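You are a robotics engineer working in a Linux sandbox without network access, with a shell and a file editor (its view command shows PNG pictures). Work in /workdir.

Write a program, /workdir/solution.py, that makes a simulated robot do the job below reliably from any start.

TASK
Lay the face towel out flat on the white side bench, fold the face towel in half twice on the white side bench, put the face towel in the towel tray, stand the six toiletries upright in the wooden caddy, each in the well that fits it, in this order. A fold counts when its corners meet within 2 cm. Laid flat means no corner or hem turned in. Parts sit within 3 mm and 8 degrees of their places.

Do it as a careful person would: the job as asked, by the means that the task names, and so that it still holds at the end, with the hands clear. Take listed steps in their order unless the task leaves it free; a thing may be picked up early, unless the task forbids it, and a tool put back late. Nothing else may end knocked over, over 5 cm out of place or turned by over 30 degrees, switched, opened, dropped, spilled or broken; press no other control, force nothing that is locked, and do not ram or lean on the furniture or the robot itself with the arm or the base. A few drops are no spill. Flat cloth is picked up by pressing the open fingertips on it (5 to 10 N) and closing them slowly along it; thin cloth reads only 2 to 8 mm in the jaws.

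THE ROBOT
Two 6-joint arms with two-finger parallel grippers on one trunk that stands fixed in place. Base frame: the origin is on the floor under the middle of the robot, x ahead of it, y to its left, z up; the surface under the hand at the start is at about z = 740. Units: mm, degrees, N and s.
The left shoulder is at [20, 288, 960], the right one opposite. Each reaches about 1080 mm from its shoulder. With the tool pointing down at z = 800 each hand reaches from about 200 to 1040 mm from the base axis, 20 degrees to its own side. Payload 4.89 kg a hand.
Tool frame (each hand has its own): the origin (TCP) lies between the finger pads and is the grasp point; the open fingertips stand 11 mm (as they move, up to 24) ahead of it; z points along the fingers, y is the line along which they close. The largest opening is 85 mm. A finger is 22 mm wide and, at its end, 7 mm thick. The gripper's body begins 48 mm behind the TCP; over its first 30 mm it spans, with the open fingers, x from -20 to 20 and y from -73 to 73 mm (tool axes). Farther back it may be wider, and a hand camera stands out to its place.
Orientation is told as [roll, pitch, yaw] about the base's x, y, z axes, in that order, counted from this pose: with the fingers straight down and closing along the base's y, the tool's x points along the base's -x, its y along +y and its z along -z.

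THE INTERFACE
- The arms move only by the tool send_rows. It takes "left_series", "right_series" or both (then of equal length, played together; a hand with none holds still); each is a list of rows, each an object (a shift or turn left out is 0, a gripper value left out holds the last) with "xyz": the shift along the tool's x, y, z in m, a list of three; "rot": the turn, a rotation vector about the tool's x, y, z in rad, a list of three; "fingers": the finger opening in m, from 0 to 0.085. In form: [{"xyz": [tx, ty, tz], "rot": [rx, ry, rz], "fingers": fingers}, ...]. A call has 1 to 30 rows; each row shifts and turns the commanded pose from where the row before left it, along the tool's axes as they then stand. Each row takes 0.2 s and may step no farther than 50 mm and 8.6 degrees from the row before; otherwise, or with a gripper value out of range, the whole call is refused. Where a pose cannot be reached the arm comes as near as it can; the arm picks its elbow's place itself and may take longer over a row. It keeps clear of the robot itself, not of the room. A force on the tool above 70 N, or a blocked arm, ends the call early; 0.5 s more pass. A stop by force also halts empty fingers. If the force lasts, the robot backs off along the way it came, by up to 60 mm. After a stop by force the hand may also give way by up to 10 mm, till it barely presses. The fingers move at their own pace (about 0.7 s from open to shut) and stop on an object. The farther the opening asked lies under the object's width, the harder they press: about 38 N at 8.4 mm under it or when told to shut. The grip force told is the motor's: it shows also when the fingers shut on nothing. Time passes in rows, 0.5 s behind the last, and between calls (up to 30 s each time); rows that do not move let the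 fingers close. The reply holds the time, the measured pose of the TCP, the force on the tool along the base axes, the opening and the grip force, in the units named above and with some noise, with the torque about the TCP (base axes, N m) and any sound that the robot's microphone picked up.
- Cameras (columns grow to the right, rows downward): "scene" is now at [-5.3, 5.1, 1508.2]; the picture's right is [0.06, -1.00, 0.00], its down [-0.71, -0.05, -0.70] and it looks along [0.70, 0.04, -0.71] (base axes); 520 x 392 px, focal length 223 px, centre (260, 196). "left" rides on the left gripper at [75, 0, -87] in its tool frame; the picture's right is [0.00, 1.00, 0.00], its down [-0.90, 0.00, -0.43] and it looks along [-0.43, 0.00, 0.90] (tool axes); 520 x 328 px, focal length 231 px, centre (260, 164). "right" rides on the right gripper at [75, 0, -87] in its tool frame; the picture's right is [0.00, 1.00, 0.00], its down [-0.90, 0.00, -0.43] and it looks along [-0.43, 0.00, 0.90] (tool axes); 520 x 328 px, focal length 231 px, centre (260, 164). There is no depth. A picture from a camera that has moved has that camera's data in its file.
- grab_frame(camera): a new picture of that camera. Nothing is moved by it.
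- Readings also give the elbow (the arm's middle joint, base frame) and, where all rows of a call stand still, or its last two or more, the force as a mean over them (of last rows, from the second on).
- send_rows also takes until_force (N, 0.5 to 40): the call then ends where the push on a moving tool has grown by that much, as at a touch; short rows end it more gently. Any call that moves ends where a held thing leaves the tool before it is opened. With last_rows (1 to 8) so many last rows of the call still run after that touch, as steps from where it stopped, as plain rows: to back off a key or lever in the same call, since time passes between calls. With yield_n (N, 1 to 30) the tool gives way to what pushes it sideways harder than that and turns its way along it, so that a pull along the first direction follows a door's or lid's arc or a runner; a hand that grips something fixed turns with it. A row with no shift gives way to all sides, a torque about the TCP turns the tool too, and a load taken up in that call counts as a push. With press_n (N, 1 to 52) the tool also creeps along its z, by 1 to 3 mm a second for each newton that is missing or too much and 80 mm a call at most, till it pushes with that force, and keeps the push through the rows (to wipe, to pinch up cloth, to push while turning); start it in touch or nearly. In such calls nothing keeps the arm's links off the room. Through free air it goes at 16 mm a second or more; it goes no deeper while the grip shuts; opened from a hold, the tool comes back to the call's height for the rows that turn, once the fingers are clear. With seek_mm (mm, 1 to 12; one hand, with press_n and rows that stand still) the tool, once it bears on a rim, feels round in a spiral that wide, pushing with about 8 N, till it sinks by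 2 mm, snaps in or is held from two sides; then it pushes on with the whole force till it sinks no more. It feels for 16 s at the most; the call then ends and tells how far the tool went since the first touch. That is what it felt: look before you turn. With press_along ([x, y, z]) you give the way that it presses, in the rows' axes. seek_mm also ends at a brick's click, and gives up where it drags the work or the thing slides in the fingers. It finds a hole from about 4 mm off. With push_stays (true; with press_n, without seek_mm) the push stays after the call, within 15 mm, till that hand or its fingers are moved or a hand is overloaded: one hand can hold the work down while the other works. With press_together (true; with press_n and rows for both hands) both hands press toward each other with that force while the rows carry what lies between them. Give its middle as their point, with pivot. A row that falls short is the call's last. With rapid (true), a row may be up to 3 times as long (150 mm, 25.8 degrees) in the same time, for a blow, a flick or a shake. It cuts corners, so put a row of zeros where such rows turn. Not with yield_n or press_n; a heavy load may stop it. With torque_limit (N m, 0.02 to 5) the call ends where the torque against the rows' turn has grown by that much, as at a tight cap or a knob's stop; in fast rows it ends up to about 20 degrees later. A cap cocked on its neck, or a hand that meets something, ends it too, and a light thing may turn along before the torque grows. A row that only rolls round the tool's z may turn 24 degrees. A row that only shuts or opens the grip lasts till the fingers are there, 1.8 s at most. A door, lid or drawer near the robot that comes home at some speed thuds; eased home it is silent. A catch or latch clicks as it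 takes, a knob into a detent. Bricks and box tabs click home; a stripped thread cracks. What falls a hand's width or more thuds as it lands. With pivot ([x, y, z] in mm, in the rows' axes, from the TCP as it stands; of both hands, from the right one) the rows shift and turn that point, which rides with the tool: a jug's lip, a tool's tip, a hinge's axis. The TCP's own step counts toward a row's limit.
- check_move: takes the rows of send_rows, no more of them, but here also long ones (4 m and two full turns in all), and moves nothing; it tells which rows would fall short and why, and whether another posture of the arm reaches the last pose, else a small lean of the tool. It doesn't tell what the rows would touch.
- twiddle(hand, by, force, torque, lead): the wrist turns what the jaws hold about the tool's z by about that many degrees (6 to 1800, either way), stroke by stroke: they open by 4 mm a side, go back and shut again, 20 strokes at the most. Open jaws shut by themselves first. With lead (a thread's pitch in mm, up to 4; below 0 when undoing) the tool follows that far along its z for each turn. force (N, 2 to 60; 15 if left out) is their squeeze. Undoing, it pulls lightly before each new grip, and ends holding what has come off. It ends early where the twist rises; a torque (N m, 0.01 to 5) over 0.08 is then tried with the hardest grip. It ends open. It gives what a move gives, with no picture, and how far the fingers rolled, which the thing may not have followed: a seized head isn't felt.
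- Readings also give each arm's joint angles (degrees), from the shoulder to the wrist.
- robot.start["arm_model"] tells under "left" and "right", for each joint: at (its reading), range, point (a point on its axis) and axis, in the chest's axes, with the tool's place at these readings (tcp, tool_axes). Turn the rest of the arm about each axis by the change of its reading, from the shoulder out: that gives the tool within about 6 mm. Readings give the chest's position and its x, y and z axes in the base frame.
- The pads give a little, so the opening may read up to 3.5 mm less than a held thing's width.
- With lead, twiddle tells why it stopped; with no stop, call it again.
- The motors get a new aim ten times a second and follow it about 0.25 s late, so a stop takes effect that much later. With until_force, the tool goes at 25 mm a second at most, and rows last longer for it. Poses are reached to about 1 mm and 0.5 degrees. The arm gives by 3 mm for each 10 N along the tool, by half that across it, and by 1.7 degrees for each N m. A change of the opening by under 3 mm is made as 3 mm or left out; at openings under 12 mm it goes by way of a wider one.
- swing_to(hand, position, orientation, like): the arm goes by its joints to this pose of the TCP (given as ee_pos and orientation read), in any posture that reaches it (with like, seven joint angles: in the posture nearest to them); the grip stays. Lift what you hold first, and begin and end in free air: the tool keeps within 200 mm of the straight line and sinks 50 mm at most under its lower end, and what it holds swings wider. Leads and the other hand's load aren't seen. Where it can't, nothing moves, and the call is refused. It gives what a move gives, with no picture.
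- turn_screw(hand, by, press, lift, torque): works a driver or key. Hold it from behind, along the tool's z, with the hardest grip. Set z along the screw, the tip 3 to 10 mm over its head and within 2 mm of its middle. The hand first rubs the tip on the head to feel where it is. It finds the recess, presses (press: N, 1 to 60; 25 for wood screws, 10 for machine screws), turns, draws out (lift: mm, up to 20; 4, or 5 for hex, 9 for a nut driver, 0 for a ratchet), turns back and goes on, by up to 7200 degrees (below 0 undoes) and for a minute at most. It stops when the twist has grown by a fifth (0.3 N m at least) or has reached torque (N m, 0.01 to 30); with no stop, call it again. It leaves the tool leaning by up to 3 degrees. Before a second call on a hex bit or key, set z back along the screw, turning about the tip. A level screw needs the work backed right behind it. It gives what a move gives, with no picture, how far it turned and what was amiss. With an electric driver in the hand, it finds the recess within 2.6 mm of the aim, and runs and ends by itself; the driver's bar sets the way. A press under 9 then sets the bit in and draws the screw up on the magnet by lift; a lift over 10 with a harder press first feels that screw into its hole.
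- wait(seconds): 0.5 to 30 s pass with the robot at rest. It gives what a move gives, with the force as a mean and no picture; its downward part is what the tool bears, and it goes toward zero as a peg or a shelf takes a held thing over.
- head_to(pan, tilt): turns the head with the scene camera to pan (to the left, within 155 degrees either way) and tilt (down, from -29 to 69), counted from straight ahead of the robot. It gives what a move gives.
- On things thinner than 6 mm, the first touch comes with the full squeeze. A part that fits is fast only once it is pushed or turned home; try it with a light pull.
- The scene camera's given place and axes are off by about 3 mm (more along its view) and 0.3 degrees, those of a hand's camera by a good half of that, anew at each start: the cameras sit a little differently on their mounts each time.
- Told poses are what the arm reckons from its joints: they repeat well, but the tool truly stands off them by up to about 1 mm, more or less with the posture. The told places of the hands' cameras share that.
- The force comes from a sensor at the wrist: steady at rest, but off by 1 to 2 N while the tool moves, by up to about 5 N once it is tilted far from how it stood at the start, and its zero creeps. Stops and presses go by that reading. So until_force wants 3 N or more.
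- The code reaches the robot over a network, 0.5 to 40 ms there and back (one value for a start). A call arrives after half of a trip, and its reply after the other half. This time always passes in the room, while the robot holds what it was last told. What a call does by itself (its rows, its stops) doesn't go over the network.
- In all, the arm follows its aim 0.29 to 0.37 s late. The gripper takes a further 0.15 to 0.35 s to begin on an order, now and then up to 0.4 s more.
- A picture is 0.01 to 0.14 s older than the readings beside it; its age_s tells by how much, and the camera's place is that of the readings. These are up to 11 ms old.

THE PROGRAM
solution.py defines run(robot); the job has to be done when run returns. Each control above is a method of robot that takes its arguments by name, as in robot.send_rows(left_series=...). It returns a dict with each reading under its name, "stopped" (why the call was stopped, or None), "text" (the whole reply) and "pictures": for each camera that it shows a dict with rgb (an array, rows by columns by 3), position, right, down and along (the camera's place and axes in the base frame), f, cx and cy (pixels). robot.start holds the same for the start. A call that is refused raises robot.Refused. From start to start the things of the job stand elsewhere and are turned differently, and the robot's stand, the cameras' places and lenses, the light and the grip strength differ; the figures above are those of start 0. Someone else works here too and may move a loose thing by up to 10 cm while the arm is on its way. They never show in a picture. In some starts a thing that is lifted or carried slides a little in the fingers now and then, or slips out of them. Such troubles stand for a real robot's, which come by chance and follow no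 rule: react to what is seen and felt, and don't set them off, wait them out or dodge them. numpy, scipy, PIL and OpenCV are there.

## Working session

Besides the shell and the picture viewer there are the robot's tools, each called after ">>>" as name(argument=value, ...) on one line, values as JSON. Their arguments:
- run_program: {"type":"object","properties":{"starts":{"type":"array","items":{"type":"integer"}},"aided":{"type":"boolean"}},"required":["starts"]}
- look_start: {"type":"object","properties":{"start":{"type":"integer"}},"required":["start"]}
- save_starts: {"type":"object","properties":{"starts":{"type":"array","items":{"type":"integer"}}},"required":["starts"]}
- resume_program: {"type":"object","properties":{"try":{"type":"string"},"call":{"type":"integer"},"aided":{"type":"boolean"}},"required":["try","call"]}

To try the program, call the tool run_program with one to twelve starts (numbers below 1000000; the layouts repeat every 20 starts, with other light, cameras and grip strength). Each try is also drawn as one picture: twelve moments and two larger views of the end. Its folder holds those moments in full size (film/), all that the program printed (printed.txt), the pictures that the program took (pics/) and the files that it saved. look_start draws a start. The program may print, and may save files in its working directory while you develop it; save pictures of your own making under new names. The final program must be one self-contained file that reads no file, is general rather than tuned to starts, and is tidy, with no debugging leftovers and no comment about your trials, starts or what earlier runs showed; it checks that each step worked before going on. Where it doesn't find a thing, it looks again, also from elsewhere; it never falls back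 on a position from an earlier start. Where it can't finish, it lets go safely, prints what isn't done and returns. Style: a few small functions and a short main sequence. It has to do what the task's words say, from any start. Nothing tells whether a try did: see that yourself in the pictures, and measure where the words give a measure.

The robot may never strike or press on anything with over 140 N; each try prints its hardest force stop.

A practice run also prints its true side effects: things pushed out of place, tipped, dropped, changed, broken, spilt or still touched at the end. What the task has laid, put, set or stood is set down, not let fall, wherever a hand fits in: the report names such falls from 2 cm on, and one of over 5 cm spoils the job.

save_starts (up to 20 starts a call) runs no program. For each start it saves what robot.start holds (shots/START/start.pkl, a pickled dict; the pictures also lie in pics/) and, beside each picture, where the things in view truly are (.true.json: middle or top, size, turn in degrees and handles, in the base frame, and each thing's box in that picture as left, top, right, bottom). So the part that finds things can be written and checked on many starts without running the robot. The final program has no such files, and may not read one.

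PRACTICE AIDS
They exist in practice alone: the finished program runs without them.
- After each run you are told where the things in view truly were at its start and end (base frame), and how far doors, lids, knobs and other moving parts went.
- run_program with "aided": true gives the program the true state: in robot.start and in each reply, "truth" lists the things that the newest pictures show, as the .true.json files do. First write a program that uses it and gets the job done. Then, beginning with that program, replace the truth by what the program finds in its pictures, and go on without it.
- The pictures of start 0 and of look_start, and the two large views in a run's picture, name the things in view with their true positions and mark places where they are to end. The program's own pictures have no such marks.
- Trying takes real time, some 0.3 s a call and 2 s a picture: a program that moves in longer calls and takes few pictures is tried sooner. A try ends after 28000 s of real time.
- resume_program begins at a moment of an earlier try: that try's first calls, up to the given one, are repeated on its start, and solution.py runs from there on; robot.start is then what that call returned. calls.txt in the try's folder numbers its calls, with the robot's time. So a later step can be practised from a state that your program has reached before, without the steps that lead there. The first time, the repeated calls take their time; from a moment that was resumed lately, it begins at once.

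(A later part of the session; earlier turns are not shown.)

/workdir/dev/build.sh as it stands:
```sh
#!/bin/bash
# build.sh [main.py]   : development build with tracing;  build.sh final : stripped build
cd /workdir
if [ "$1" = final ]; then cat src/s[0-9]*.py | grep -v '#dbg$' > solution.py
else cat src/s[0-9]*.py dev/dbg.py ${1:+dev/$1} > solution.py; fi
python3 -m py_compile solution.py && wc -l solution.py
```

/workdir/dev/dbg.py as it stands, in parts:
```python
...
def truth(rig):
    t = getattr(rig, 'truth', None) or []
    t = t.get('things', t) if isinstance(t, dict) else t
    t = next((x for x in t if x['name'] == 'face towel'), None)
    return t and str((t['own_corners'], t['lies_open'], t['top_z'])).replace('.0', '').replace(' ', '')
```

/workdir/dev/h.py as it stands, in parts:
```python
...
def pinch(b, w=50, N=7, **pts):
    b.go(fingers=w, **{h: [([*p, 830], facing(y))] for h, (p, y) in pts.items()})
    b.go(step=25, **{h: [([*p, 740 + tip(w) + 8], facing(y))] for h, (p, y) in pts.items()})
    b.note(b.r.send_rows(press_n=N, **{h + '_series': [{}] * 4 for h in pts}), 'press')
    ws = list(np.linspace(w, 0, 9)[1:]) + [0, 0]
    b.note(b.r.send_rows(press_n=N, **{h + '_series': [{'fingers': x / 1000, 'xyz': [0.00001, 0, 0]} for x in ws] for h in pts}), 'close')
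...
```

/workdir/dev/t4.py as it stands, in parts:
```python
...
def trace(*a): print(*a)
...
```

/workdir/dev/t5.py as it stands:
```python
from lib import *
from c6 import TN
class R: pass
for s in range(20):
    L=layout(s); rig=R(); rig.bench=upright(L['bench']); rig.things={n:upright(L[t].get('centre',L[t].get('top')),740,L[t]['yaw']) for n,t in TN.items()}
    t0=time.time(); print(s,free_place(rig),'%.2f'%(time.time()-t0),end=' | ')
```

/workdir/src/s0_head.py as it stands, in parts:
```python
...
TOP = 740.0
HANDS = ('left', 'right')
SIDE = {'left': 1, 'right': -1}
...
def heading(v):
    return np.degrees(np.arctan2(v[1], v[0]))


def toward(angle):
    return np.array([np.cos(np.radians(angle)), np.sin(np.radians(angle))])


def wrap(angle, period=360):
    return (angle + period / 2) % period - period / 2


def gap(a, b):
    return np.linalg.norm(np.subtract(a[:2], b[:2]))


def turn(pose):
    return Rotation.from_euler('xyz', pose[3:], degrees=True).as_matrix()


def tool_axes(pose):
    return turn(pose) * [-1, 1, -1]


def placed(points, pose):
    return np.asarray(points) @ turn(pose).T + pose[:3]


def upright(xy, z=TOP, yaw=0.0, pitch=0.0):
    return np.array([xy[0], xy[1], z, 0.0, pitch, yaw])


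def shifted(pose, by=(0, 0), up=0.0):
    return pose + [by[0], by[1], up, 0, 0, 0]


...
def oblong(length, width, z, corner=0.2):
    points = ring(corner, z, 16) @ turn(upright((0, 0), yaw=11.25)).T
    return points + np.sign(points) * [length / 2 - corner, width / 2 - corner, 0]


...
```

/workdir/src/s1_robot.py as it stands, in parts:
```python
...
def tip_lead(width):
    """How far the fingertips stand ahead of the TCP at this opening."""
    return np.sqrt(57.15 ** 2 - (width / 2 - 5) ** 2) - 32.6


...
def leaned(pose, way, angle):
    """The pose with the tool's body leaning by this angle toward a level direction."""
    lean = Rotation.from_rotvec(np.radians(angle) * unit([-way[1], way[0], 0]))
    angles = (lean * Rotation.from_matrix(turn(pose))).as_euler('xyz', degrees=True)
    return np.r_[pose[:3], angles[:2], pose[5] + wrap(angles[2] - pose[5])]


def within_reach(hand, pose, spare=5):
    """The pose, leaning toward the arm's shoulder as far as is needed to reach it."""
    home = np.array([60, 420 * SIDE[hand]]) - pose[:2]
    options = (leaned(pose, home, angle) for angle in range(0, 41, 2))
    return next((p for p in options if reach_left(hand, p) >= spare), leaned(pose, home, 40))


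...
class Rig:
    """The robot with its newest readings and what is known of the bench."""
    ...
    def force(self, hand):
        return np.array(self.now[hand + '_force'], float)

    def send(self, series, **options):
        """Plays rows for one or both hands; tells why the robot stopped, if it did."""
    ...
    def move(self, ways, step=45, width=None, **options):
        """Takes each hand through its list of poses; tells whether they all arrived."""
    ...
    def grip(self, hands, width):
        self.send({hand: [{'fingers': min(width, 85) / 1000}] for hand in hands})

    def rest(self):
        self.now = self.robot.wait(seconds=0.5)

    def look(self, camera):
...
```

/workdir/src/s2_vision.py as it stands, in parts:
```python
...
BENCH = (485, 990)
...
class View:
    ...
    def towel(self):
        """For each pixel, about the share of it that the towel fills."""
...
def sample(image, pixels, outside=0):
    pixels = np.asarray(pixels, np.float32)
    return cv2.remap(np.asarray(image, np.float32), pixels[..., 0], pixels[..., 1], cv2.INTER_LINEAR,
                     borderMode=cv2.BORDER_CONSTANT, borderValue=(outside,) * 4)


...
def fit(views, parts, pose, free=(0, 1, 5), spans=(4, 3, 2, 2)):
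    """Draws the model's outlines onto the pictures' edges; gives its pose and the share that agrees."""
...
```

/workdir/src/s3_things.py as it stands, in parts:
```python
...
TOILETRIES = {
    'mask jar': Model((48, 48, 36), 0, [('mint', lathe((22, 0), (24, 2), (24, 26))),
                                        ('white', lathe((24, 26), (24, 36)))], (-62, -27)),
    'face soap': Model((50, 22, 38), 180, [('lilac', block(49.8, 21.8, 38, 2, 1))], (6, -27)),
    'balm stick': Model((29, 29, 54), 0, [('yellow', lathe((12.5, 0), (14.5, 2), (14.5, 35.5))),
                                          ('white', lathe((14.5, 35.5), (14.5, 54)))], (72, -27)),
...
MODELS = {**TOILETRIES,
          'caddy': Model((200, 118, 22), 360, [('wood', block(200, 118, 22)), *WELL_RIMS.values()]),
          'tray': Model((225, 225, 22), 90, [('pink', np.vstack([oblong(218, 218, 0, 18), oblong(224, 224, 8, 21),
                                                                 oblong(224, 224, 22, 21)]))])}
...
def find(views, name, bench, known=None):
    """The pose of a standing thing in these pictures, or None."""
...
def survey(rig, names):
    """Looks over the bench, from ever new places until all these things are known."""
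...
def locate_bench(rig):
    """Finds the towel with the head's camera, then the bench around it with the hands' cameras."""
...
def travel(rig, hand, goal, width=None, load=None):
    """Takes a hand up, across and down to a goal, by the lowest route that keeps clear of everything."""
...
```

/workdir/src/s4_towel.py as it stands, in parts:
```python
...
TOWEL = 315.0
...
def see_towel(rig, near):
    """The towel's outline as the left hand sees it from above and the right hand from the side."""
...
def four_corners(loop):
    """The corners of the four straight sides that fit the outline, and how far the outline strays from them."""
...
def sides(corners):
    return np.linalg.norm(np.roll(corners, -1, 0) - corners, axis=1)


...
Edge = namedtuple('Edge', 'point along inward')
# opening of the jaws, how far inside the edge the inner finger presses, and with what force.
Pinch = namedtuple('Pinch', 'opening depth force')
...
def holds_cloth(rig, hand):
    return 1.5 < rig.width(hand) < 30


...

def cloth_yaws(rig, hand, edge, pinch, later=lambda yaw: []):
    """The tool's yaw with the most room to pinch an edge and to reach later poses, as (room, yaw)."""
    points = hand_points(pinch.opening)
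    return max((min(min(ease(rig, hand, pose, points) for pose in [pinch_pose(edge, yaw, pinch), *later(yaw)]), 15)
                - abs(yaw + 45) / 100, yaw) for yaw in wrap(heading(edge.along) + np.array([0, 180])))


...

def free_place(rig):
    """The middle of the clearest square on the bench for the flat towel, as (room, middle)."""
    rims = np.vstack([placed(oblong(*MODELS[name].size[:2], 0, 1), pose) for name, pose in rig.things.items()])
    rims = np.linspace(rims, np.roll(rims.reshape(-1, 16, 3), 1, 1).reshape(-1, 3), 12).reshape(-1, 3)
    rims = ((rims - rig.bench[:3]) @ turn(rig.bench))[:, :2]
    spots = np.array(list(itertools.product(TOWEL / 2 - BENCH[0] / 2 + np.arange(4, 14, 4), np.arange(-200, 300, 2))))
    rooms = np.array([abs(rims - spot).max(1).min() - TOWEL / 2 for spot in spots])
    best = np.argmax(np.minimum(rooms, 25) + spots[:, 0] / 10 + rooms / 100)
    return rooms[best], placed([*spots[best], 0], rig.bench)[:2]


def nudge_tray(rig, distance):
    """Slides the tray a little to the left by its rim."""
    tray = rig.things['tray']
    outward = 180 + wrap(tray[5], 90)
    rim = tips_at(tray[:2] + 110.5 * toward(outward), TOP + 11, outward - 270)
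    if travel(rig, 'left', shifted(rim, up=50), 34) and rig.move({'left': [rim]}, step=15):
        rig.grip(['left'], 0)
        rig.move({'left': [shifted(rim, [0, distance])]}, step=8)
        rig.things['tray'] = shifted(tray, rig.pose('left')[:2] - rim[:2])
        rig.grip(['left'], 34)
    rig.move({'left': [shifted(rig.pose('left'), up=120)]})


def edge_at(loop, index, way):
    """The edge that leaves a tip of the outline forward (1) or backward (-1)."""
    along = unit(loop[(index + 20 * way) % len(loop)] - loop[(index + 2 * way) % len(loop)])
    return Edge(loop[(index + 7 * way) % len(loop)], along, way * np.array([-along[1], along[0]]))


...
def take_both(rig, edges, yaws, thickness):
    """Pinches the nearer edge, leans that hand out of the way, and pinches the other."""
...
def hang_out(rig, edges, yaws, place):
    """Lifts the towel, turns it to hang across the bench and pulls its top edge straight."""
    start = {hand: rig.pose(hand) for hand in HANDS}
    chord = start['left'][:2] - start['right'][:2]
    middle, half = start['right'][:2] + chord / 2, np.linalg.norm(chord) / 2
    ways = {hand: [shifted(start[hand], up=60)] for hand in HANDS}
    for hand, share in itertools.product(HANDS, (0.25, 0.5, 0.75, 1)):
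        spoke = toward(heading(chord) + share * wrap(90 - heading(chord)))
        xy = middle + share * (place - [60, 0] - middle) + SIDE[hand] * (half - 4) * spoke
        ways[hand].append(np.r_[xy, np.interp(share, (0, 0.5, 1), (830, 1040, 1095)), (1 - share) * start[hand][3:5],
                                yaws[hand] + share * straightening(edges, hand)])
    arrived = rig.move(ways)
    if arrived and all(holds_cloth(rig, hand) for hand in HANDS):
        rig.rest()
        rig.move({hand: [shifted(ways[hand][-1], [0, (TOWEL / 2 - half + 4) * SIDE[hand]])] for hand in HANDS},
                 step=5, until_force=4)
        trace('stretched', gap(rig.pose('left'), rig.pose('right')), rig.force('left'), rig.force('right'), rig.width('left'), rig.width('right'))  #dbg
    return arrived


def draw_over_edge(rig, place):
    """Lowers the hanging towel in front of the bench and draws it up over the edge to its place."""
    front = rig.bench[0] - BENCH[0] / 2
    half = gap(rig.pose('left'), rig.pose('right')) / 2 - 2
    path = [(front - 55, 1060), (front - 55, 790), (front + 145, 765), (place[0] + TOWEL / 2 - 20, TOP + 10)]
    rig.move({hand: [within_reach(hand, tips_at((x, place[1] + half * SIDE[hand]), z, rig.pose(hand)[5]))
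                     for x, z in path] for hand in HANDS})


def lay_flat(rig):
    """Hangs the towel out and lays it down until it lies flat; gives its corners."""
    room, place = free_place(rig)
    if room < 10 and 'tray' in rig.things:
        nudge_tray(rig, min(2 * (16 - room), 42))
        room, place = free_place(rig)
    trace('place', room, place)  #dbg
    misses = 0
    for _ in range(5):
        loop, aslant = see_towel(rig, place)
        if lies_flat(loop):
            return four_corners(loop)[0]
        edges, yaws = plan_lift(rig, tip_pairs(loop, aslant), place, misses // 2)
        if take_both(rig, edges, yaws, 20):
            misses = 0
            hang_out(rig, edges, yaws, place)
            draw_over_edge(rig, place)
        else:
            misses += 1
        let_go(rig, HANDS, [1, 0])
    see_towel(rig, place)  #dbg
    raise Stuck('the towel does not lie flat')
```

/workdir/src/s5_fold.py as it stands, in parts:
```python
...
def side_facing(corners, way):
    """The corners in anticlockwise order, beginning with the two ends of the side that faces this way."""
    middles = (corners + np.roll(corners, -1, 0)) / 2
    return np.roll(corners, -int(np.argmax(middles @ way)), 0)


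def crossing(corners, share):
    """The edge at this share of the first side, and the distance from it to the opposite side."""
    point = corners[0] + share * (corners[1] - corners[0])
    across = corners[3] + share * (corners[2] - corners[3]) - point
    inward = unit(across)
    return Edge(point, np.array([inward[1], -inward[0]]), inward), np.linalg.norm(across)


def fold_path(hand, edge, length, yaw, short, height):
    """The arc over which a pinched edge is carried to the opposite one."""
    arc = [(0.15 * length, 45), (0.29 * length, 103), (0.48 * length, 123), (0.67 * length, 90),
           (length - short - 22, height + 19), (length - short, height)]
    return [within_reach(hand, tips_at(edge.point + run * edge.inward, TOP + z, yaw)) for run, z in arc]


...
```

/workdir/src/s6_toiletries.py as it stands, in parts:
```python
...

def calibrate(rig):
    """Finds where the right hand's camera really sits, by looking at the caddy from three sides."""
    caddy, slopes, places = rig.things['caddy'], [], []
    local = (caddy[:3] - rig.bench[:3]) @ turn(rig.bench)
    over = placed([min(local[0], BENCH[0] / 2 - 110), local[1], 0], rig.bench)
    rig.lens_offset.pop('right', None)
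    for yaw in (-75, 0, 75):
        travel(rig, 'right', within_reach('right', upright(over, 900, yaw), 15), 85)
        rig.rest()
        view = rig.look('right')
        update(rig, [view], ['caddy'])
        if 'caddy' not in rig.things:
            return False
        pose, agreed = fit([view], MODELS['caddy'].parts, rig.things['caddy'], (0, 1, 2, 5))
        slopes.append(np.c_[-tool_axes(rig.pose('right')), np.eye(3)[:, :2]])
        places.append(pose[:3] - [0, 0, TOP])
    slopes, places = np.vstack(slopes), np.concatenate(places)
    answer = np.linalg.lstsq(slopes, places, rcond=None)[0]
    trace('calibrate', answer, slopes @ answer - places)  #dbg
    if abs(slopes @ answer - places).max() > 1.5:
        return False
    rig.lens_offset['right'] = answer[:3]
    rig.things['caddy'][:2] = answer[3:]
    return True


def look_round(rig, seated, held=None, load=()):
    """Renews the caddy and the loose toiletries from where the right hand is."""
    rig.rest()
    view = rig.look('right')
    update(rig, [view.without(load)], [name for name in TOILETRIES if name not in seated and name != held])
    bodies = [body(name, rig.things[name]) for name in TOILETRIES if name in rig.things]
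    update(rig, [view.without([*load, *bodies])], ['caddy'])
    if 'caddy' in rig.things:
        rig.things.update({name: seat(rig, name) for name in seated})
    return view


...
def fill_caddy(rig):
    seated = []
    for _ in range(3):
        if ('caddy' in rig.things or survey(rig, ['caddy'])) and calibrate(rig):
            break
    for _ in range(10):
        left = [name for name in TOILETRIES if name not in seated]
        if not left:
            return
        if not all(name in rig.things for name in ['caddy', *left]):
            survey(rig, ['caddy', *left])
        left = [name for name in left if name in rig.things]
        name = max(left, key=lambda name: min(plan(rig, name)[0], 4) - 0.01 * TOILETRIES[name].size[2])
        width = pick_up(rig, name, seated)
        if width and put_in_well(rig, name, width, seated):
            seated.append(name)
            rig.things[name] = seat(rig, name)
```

View /workdir/v/m.png

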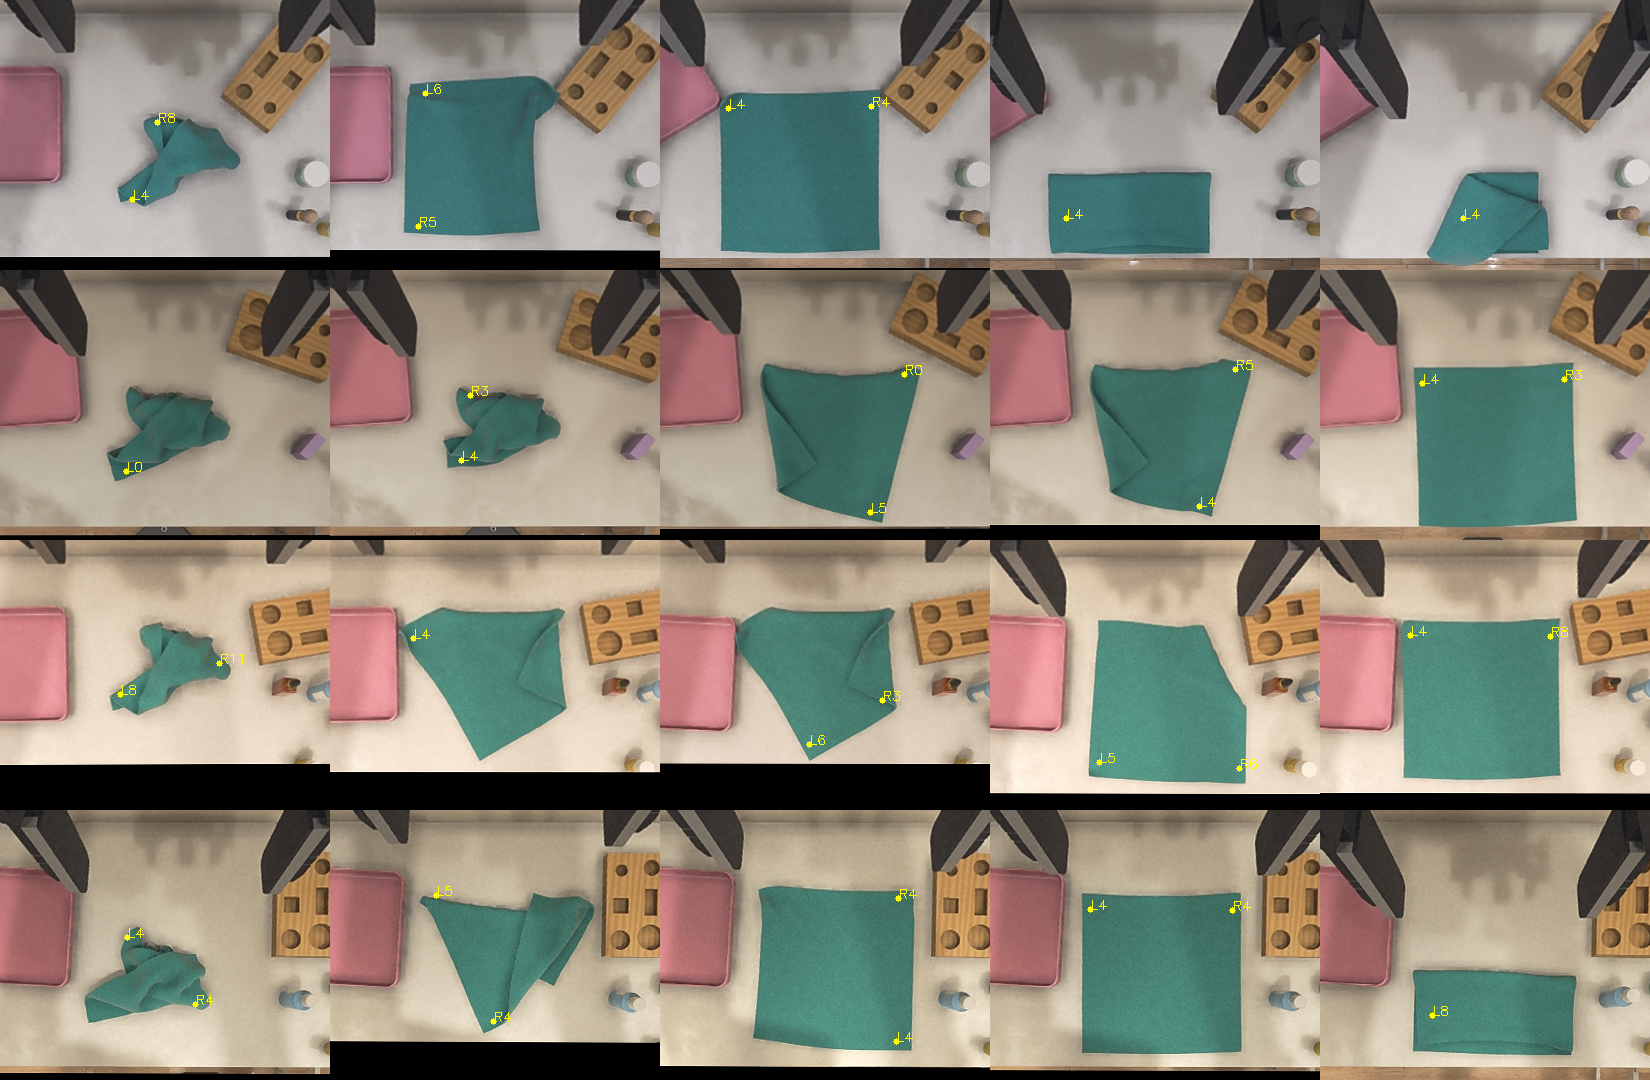

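```bash
cd /workdir; python3 - <<'E'
p='/workdir/src/s4_towel.py'; s=open(p).read()
a=s.index('# opening of the jaws'); b=s.index('def cloth_yaws(')
s=s[:a]+'''# opening of the jaws; depth: how far inside the edge the inner finger presses, and with what force;
# tilt: the lean that brings the outer finger down to the bench; least: what the jaws read with all layers in them.
Pinch = namedtuple('Pinch', 'layers opening depth force tilt least')
HEM, DOUBLE, STACK = Pinch(1, 44, 32, 6, 0, 1.5), Pinch(2, 48, 38, 6, 5, 6.5), Pinch(4, 62, 50, 9, 9, 11)


def tips_at(xy, z, yaw, width=0):
    return upright(xy, z + tip_lead(width), yaw)


def pinch_pose(edge, yaw, pinch, z=TOP + 3):
    pose = leaned(upright(edge.point + edge.inward * (pinch.depth - pinch.opening / 2), z, yaw), -edge.inward, pinch.tilt)
    pose[:3] -= tool_axes(pose)[:, 2] * tip_lead(pinch.opening)
    return pose


def holds(rig, hand, pinch):
    return pinch.least < rig.width(hand) < 30


def edge_shift(view, edge, layers):
    """How far inside its expected place the towel's edge is seen, or None."""
    across = np.arange(-30, 25, 0.5)
    spots = edge.point + across[:, None] * edge.inward + np.arange(-8, 9, 2)[:, None, None] * edge.along
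    pixels = view.pixels(np.dstack([spots, np.full(spots.shape[:2], TOP + 5.5 * layers)]))
    begins = np.argmax(sample(view.towel(), pixels) > 0.5, axis=1)
    clear = sample(view.hidden, pixels, 1)[np.arange(len(begins)), begins - 5] == 0
    found = across[begins[(begins > 5) & clear]]
    trace('edge', found)  #dbg
    return np.median(found) if len(found) > 3 else None


def pinch_edge(rig, hand, edge, yaw, pinch, thickness):
    """Presses one finger on the cloth and sweeps the edge against it with the other."""
    pose = pinch_pose(edge, yaw, pinch, TOP + thickness)
    if not travel(rig, hand, shifted(pose, up=70 - thickness), pinch.opening):
        return False
    rig.rest()
    shift = edge_shift(rig.look(hand), edge, pinch.layers)
    if shift is None or not rig.move({hand: [shifted(pose, shift * edge.inward, up) for up in (15, 0)]}, step=20):
        return False
    sweep = np.sign(tool_axes(pose)[:2, 1] @ edge.inward) * (pinch.opening - 4 * pinch.layers) / 14000
    closing = [{'fingers': width / 1000, 'xyz': [0, sweep, 0]}
               for width in np.linspace(pinch.opening, 4 * pinch.layers, 8)[1:]]
    rig.send({hand: [{}] * (2 + thickness // 4) + closing
              + [{'fingers': 0, 'xyz': [0.001, 0, 0]}, {'xyz': [-0.001, 0, 0]}, {}]}, press_n=pinch.force)
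    trace('pinched', hand, rig.width(hand), rig.pose(hand), rig.force(hand), rig.now['stopped'])  #dbg
    return holds(rig, hand, pinch)


def let_go(rig, hands, onward, opening=50):
    """Pins the cloth with the trailing finger and opens the leading one, so that the edge unrolls forward."""
    series = {}
    for hand in hands:
        widths = np.linspace(min(rig.width(hand), opening), opening, 6)
        step = np.r_[onward, 0] @ tool_axes(rig.pose(hand)) * (widths[1] - widths[0]) / 2000
        series[hand] = [{}] * 3 + [{'fingers': width / 1000, 'xyz': step.tolist()} for width in widths[1:]] + [{}] * 2
    rig.send(series, press_n=3)
    trace('opened', {h: rig.pose(h) for h in hands}, {h: rig.force(h) for h in hands})  #dbg
    rig.move({hand: [shifted(rig.pose(hand), up=up) for up in (25, 120)] for hand in hands}, step=25)


'''+s[b:]
s=s.replace("all(holds_cloth(rig, hand) for hand in HANDS)","all(holds(rig, hand, HEM) for hand in HANDS)")
a=s.index('def free_place('); b=s.index('def edge_at(')
s=s[:a]+'''def free_place(rig):
    """The clearest place at the bench's front for the flat towel and the hands around it, as (room, middle)."""
    middles = np.linspace(-250, 350, 301)
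    rooms = 30 - abs(middles) / 100
    for name, pose in rig.things.items():
        rim = placed(oblong(*MODELS[name].size[:2], 0, 1), pose)
        rim = (np.linspace(rim, np.roll(rim, 1, 0), 30).reshape(-1, 3) - rig.bench[:3]) @ turn(rig.bench)
        depth = rim[:, 0] + BENCH[0] / 2
        margin = np.where(depth < TOWEL / 2 + 40, 42, 20) if name in TOILETRIES else 20
        aside = abs(rim[:, 1] - middles[:, None]) - TOWEL / 2 - margin
        rooms = np.minimum(rooms, np.maximum(aside, depth - TOWEL - 60).min(1))
    return rooms.max(), placed([(TOWEL - BENCH[0]) / 2 + 12, middles[rooms.argmax()], 0], rig.bench)[:2]


def slide_tray(rig, by):
    """Slides the tray along the bench by its near rim."""
    tray = rig.things['tray']
    outward = 180 + wrap(tray[5], 90)
    rim = tips_at(tray[:2] + 110.5 * toward(outward), TOP + 11, outward - 270)
    if travel(rig, 'left', shifted(rim, up=50), 34) and rig.move({'left': [rim]}, step=15, until_force=10):
        rig.grip(['left'], 0)
        rig.move({'left': [shifted(rim, by)]}, step=10)
        rig.things['tray'] = shifted(tray, rig.pose('left')[:2] - rim[:2])
        rig.grip(['left'], 34)
    rig.move({'left': [shifted(rig.pose('left'), up=120)]})


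'''+s[b:]
s=s.replace('''    if room < 10 and 'tray' in rig.things:
        nudge_tray(rig, min(2 * (16 - room), 42))
''','''    if room < -2 and 'tray' in rig.things:
        slide_tray(rig, [0, min(-2 * room, 100)])
''')
s=s.replace("(front + 145, 765), (place[0] + TOWEL / 2 - 20, TOP + 10)]","(front + 145, 772), (end - 15, 770), (end, TOP + 10)]").replace("    front = rig.bench[0] - BENCH[0] / 2\n","    front, end = rig.bench[0] - BENCH[0] / 2, place[0] + TOWEL / 2 - 28\n")
open(p,'w').write(s)

p='/workdir/src/s5_fold.py'; s=open(p).read()
a=s.index('def fold_path(')
s=s[:a]+'''def fold_over(rig, crossings, yaws, pinch):
    """Carries pinched edges over in an arc and lays them, by sight, on the edges opposite."""
    def at(hand, run, height):
        edge = crossings[hand][0]
        return within_reach(hand, tips_at(edge.point + run * edge.inward, TOP + height, yaws[hand]))

    ends = {hand: length - pinch.depth - LANDING[pinch.layers] for hand, (_, length) in crossings.items()}
    arc = [(0.17, 45), (0.33, 103), (0.54, 123), (0.75, 88), (0.9, 35)]
    rig.move({hand: [at(hand, share * ends[hand], height) for share, height in arc] for hand in ends}, step=30)
    rig.rest()
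    for hand, (edge, length) in crossings.items():
        opposite = Edge(edge.point + length * edge.inward, edge.along, -edge.inward)
        ends[hand] -= edge_shift(rig.look(hand), opposite, pinch.layers) or 0
    trace('before', truth(rig))  #dbg
    rig.move({hand: [at(hand, ends[hand], 8 + 9 * pinch.layers)] for hand in ends}, step=10)


LANDING = {1: 3, 2: 0}


def fold_toward_front(rig, corners):
    """Lays the far hem on the near one with both hands."""
    corners = side_facing(corners, [1, 0])
    crossings = {'left': crossing(corners, 0.95), 'right': crossing(corners, 0.05)}
    edges = {hand: edge for hand, (edge, _) in crossings.items()}
    yaws = {hand: cloth_yaws(rig, hand, edges[hand], HEM)[1] for hand in HANDS}
    if take_both(rig, edges, yaws, 8):
        fold_over(rig, crossings, yaws, HEM)
    let_go(rig, HANDS, edges['left'].inward)


def fold_toward_right(rig, corners):
    """Lays the strip's left end on its right end."""
    edge, length = crossing(side_facing(corners, [0, 1]), 0.55)
    yaw = cloth_yaws(rig, 'left', edge, DOUBLE)[1]
    park(rig, 'right')
    if pinch_edge(rig, 'left', edge, yaw, DOUBLE, 12):
        fold_over(rig, {'left': (edge, length)}, {'left': yaw}, DOUBLE)
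        let_go(rig, ['left'], edge.inward, 48)
    else:
        let_go(rig, ['left'], -edge.inward, 48)


def carry_to_tray(rig, corners):
    """Takes the folded towel by its first crease and draws it over the tray's rim."""
    edge, length = crossing(side_facing(corners, [1, 0]), 0.5)
    yaw = cloth_yaws(rig, 'left', edge, STACK)[1]
    tray = rig.things['tray']
    onward = toward(90 + wrap(tray[5], 90))
    park(rig, 'right')
    if not pinch_edge(rig, 'left', edge, yaw, STACK, 24):
        return let_go(rig, ['left'], -edge.inward, 60)
    turned = yaw + wrap(heading(-onward) - heading(edge.inward))
    way = [tips_at(edge.point + edge.inward * run, TOP + z, yaw) for run, z in ((55, 60), (80, 150))]
    way += [tips_at(tray[:2] + run * onward, TOP + z, turned)
            for run, z in ((-140, 150), (-130, 115), (-40, 75), (length / 2 - STACK.depth + 5, 28))]
    rig.move({'left': [within_reach('left', pose) for pose in way]}, step=25)
    let_go(rig, ['left'], onward, 60)


'''
open(p,'w').write(s)

p='/workdir/src/s6_toiletries.py'; s=open(p).read()
a=s.index('def calibrate('); b=s.index('def look_round(')
s=s[:a]+s[b:]
s=s.replace("and calibrate(rig)","and calibrate(rig, 'right', 'caddy')")
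open(p,'w').write(s)
p='/workdir/src/s3_things.py'; s=open(p).read()
s=s.rstrip('\n')+'''


def park(rig, hand):
    rig.move({hand: [upright((500, 470 * SIDE[hand]), 1050)]})


def calibrate(rig, hand, name):
    """Finds where a hand's camera really sits, by looking at the tray or the caddy from three sides."""
    local = (rig.things[name][:3] - rig.bench[:3]) @ turn(rig.bench)
    over = placed([min(local[0], BENCH[0] / 2 - 110), local[1], 0], rig.bench)
    slopes, places = [], []
    for yaw in (-75, 0, 75):
        travel(rig, hand, within_reach(hand, upright(over, 900 if name == 'caddy' else 950, yaw), 15), 85)
        rig.rest()
        view = rig.look(hand)
        found = find([view], name, rig.bench, rig.things[name])
        if found is None:
            return False
        slopes.append(np.c_[-tool_axes(rig.pose(hand)), np.eye(3)[:, :2]])
        places.append(fit([view], MODELS[name].parts, found, (0, 1, 2, 5))[0][:3] - [0, 0, TOP])
    slopes, places = np.vstack(slopes), np.concatenate(places)
    answer = np.linalg.lstsq(slopes, places, rcond=None)[0]
    trace('calibrate', hand, answer, slopes @ answer - places)  #dbg
    if abs(slopes @ answer - places).max() > 1.5:
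        return False
    rig.lens_offset[hand] = rig.lens_offset.get(hand, 0) + answer[:3]
    rig.things[name] = upright(answer[3:], yaw=found[5])
    return True


'''
open(p,'w').write(s)
E
cat > dev/m_fold.py <<'E'
def run(robot):
    rig = Rig(robot)
    locate_bench(rig)
    survey(rig, list(MODELS))
    calibrate(rig, 'left', 'tray'); calibrate(rig, 'right', 'caddy')
    home = rig.things['tray']
    try:
        corners = lay_flat(rig)
    except Stuck as e:
        print(e); return
    fold_toward_front(rig, corners)
    corners, stray = four_corners(see_towel(rig, corners.mean(0) - [70, 0])[0]); trace('strip', corners, sides(corners), stray)
    fold_toward_right(rig, corners)
    corners, stray = four_corners(see_towel(rig, corners.mean(0) - [0, 70])[0]); trace('stack', corners, sides(corners), stray)
    if gap(home, rig.things['tray']) > 10: slide_tray(rig, (home - rig.things['tray'])[:2])
    carry_to_tray(rig, corners)
    corners, stray = four_corners(see_towel(rig, rig.things['tray'][:2])[0]); trace('intray', corners, sides(corners), stray)
E
cd dev; sed -i "s/print(s,free_place(rig),'%.2f'%(time.time()-t0),end=' | ')/r,p=free_place(rig); print(s,round(r),p.round(),'free left',round(L['bench'][1]+495-rig.things['tray'][1]-112),end=' | ')/" t5.py; python3 t5.py; ./build.sh m_fold.py
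```

```text
0 -42 [724.  86.] free left 87 | 1 -30 [624. -30.] free left 84 | 2 11 [674. 148.] free left 68 | 3 -19 [674.  40.] free left 106 | 4 -32 [674.  34.] free left 79 | 5 8 [724. 122.] free left 46 | 6 28 [674.  34.] free left 50 | 7 6 [624. -40.] free left 45 | 8 -17 [724.  82.] free left 110 | 9 -10 [674.  34.] free left 109 | 10 6 [774. -30.] free left 53 | 11 -12 [674.  30.] free left 46 | 12 3 [724.  82.] free left 92 | 13 -8 [674.  40.] free left 70 | 14 3 [724.  70.] free left 57 | 15 6 [674.  60.] free left 54 | 16 -9 [674. -72.] free left 86 | 17 -22 [724.  88.] free left 79 | 18 -33 [674.  50.] free left 88 | 19 -18 [674.  18.] free left 123 | 1205 solution.py
```

```bash
cd /workdir && ls && ls src dev && wc -l src/* && cat dev/build.sh && cat dev/m_fold.py && cat dev/dbg.py
```

```text
__pycache__
dev
pics
runs
shots
solution.py
src
start0
v
dev:
base0.py
build.sh
c1.py
c2.py
c3.py
c4.py
c5.py
c6.py
c7.py
dbg.py
e1.py
e2.py
e3.py
e4.py
e5.py
e6.py
e7.py
e8.py
e9.py
geo.py
h.py
layouts.py
lg.sh
lib.py
m_flat.py
m_fold.py
m_toil.py
mont.py
p1.py
show.sh
t1.py
t10.py
t2.py
t3.py
t4.py
t5.py
t6.py
t7.py
t8.py
t9.py
z1.py
z2.py
z3.py
z4.py

src:
s0_head.py
s1_robot.py
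s2_vision.py
s3_things.py
s4_towel.py
s5_fold.py
s6_toiletries.py
   85 src/s0_head.py
  132 src/s1_robot.py
  190 src/s2_vision.py
  216 src/s3_things.py
  312 src/s4_towel.py
   76 src/s5_fold.py
  159 src/s6_toiletries.py
 1170 total
#!/bin/bash
# build.sh [main.py]   : development build with tracing;  build.sh final : stripped build
cd /workdir
if [ "$1" = final ]; then cat src/s[0-9]*.py | grep -v '#dbg$' > solution.py
else cat src/s[0-9]*.py dev/dbg.py ${1:+dev/$1} > solution.py; fi
python3 -m py_compile solution.py && wc -l solution.py
def run(robot):
    rig = Rig(robot)
    locate_bench(rig)
    survey(rig, list(MODELS))
    calibrate(rig, 'left', 'tray'); calibrate(rig, 'right', 'caddy')
    home = rig.things['tray']
    try:
        corners = lay_flat(rig)
    except Stuck as e:
        print(e); return
    fold_toward_front(rig, corners)
    corners, stray = four_corners(see_towel(rig, corners.mean(0) - [70, 0])[0]); trace('strip', corners, sides(corners), stray)
    fold_toward_right(rig, corners)
    corners, stray = four_corners(see_towel(rig, corners.mean(0) - [0, 70])[0]); trace('stack', corners, sides(corners), stray)
    if gap(home, rig.things['tray']) > 10: slide_tray(rig, (home - rig.things['tray'])[:2])
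    carry_to_tray(rig, corners)
    corners, stray = four_corners(see_towel(rig, rig.things['tray'][:2])[0]); trace('intray', corners, sides(corners), stray)
import pickle, time, os
_T0 = time.time(); _LOG = open('log.txt', 'w'); _N = [0]; _RIG = [None]
def _fmt(a):
    if isinstance(a, dict): return ' '.join(k[0] + _fmt(v) for k, v in a.items())
    if isinstance(a, (np.ndarray, list, tuple)): return '[' + ','.join(_fmt(x) for x in a) + ']'
    if isinstance(a, (float, np.floating)): return ('%.2f' if abs(a) < 1 else '%.1f' if abs(a) < 100 else '%.0f') % a
    return str(a)
def trace(*a):
    r = _RIG[0]; print('%d/%d' % (r.now['clock'] if r else 0, time.time() - _T0), *[_fmt(x) for x in a], file=_LOG, flush=True)
def keep(rig, cam, pic, offset):
    _RIG[0] = rig
    pickle.dump({'pic': pic, 'offset': offset, 'bench': rig.bench, 'things': rig.things, 'truth': getattr(rig, 'truth', None), 'last': {k: v for k, v in rig.now.items() if k not in ('pictures', 'arm_model')}}, open('look_%03d_%s.pkl' % (_N[0], cam), 'wb'))
    trace('look', _N[0], cam); _N[0] += 1
def truth(rig):
    t = getattr(rig, 'truth', None) or []
    t = t.get('things', t) if isinstance(t, dict) else t
    t = next((x for x in t if x['name'] == 'face towel'), None)
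    return t and str((t['own_corners'], t['lies_open'], t['top_z'])).replace('.0', '').replace(' ', '')
```

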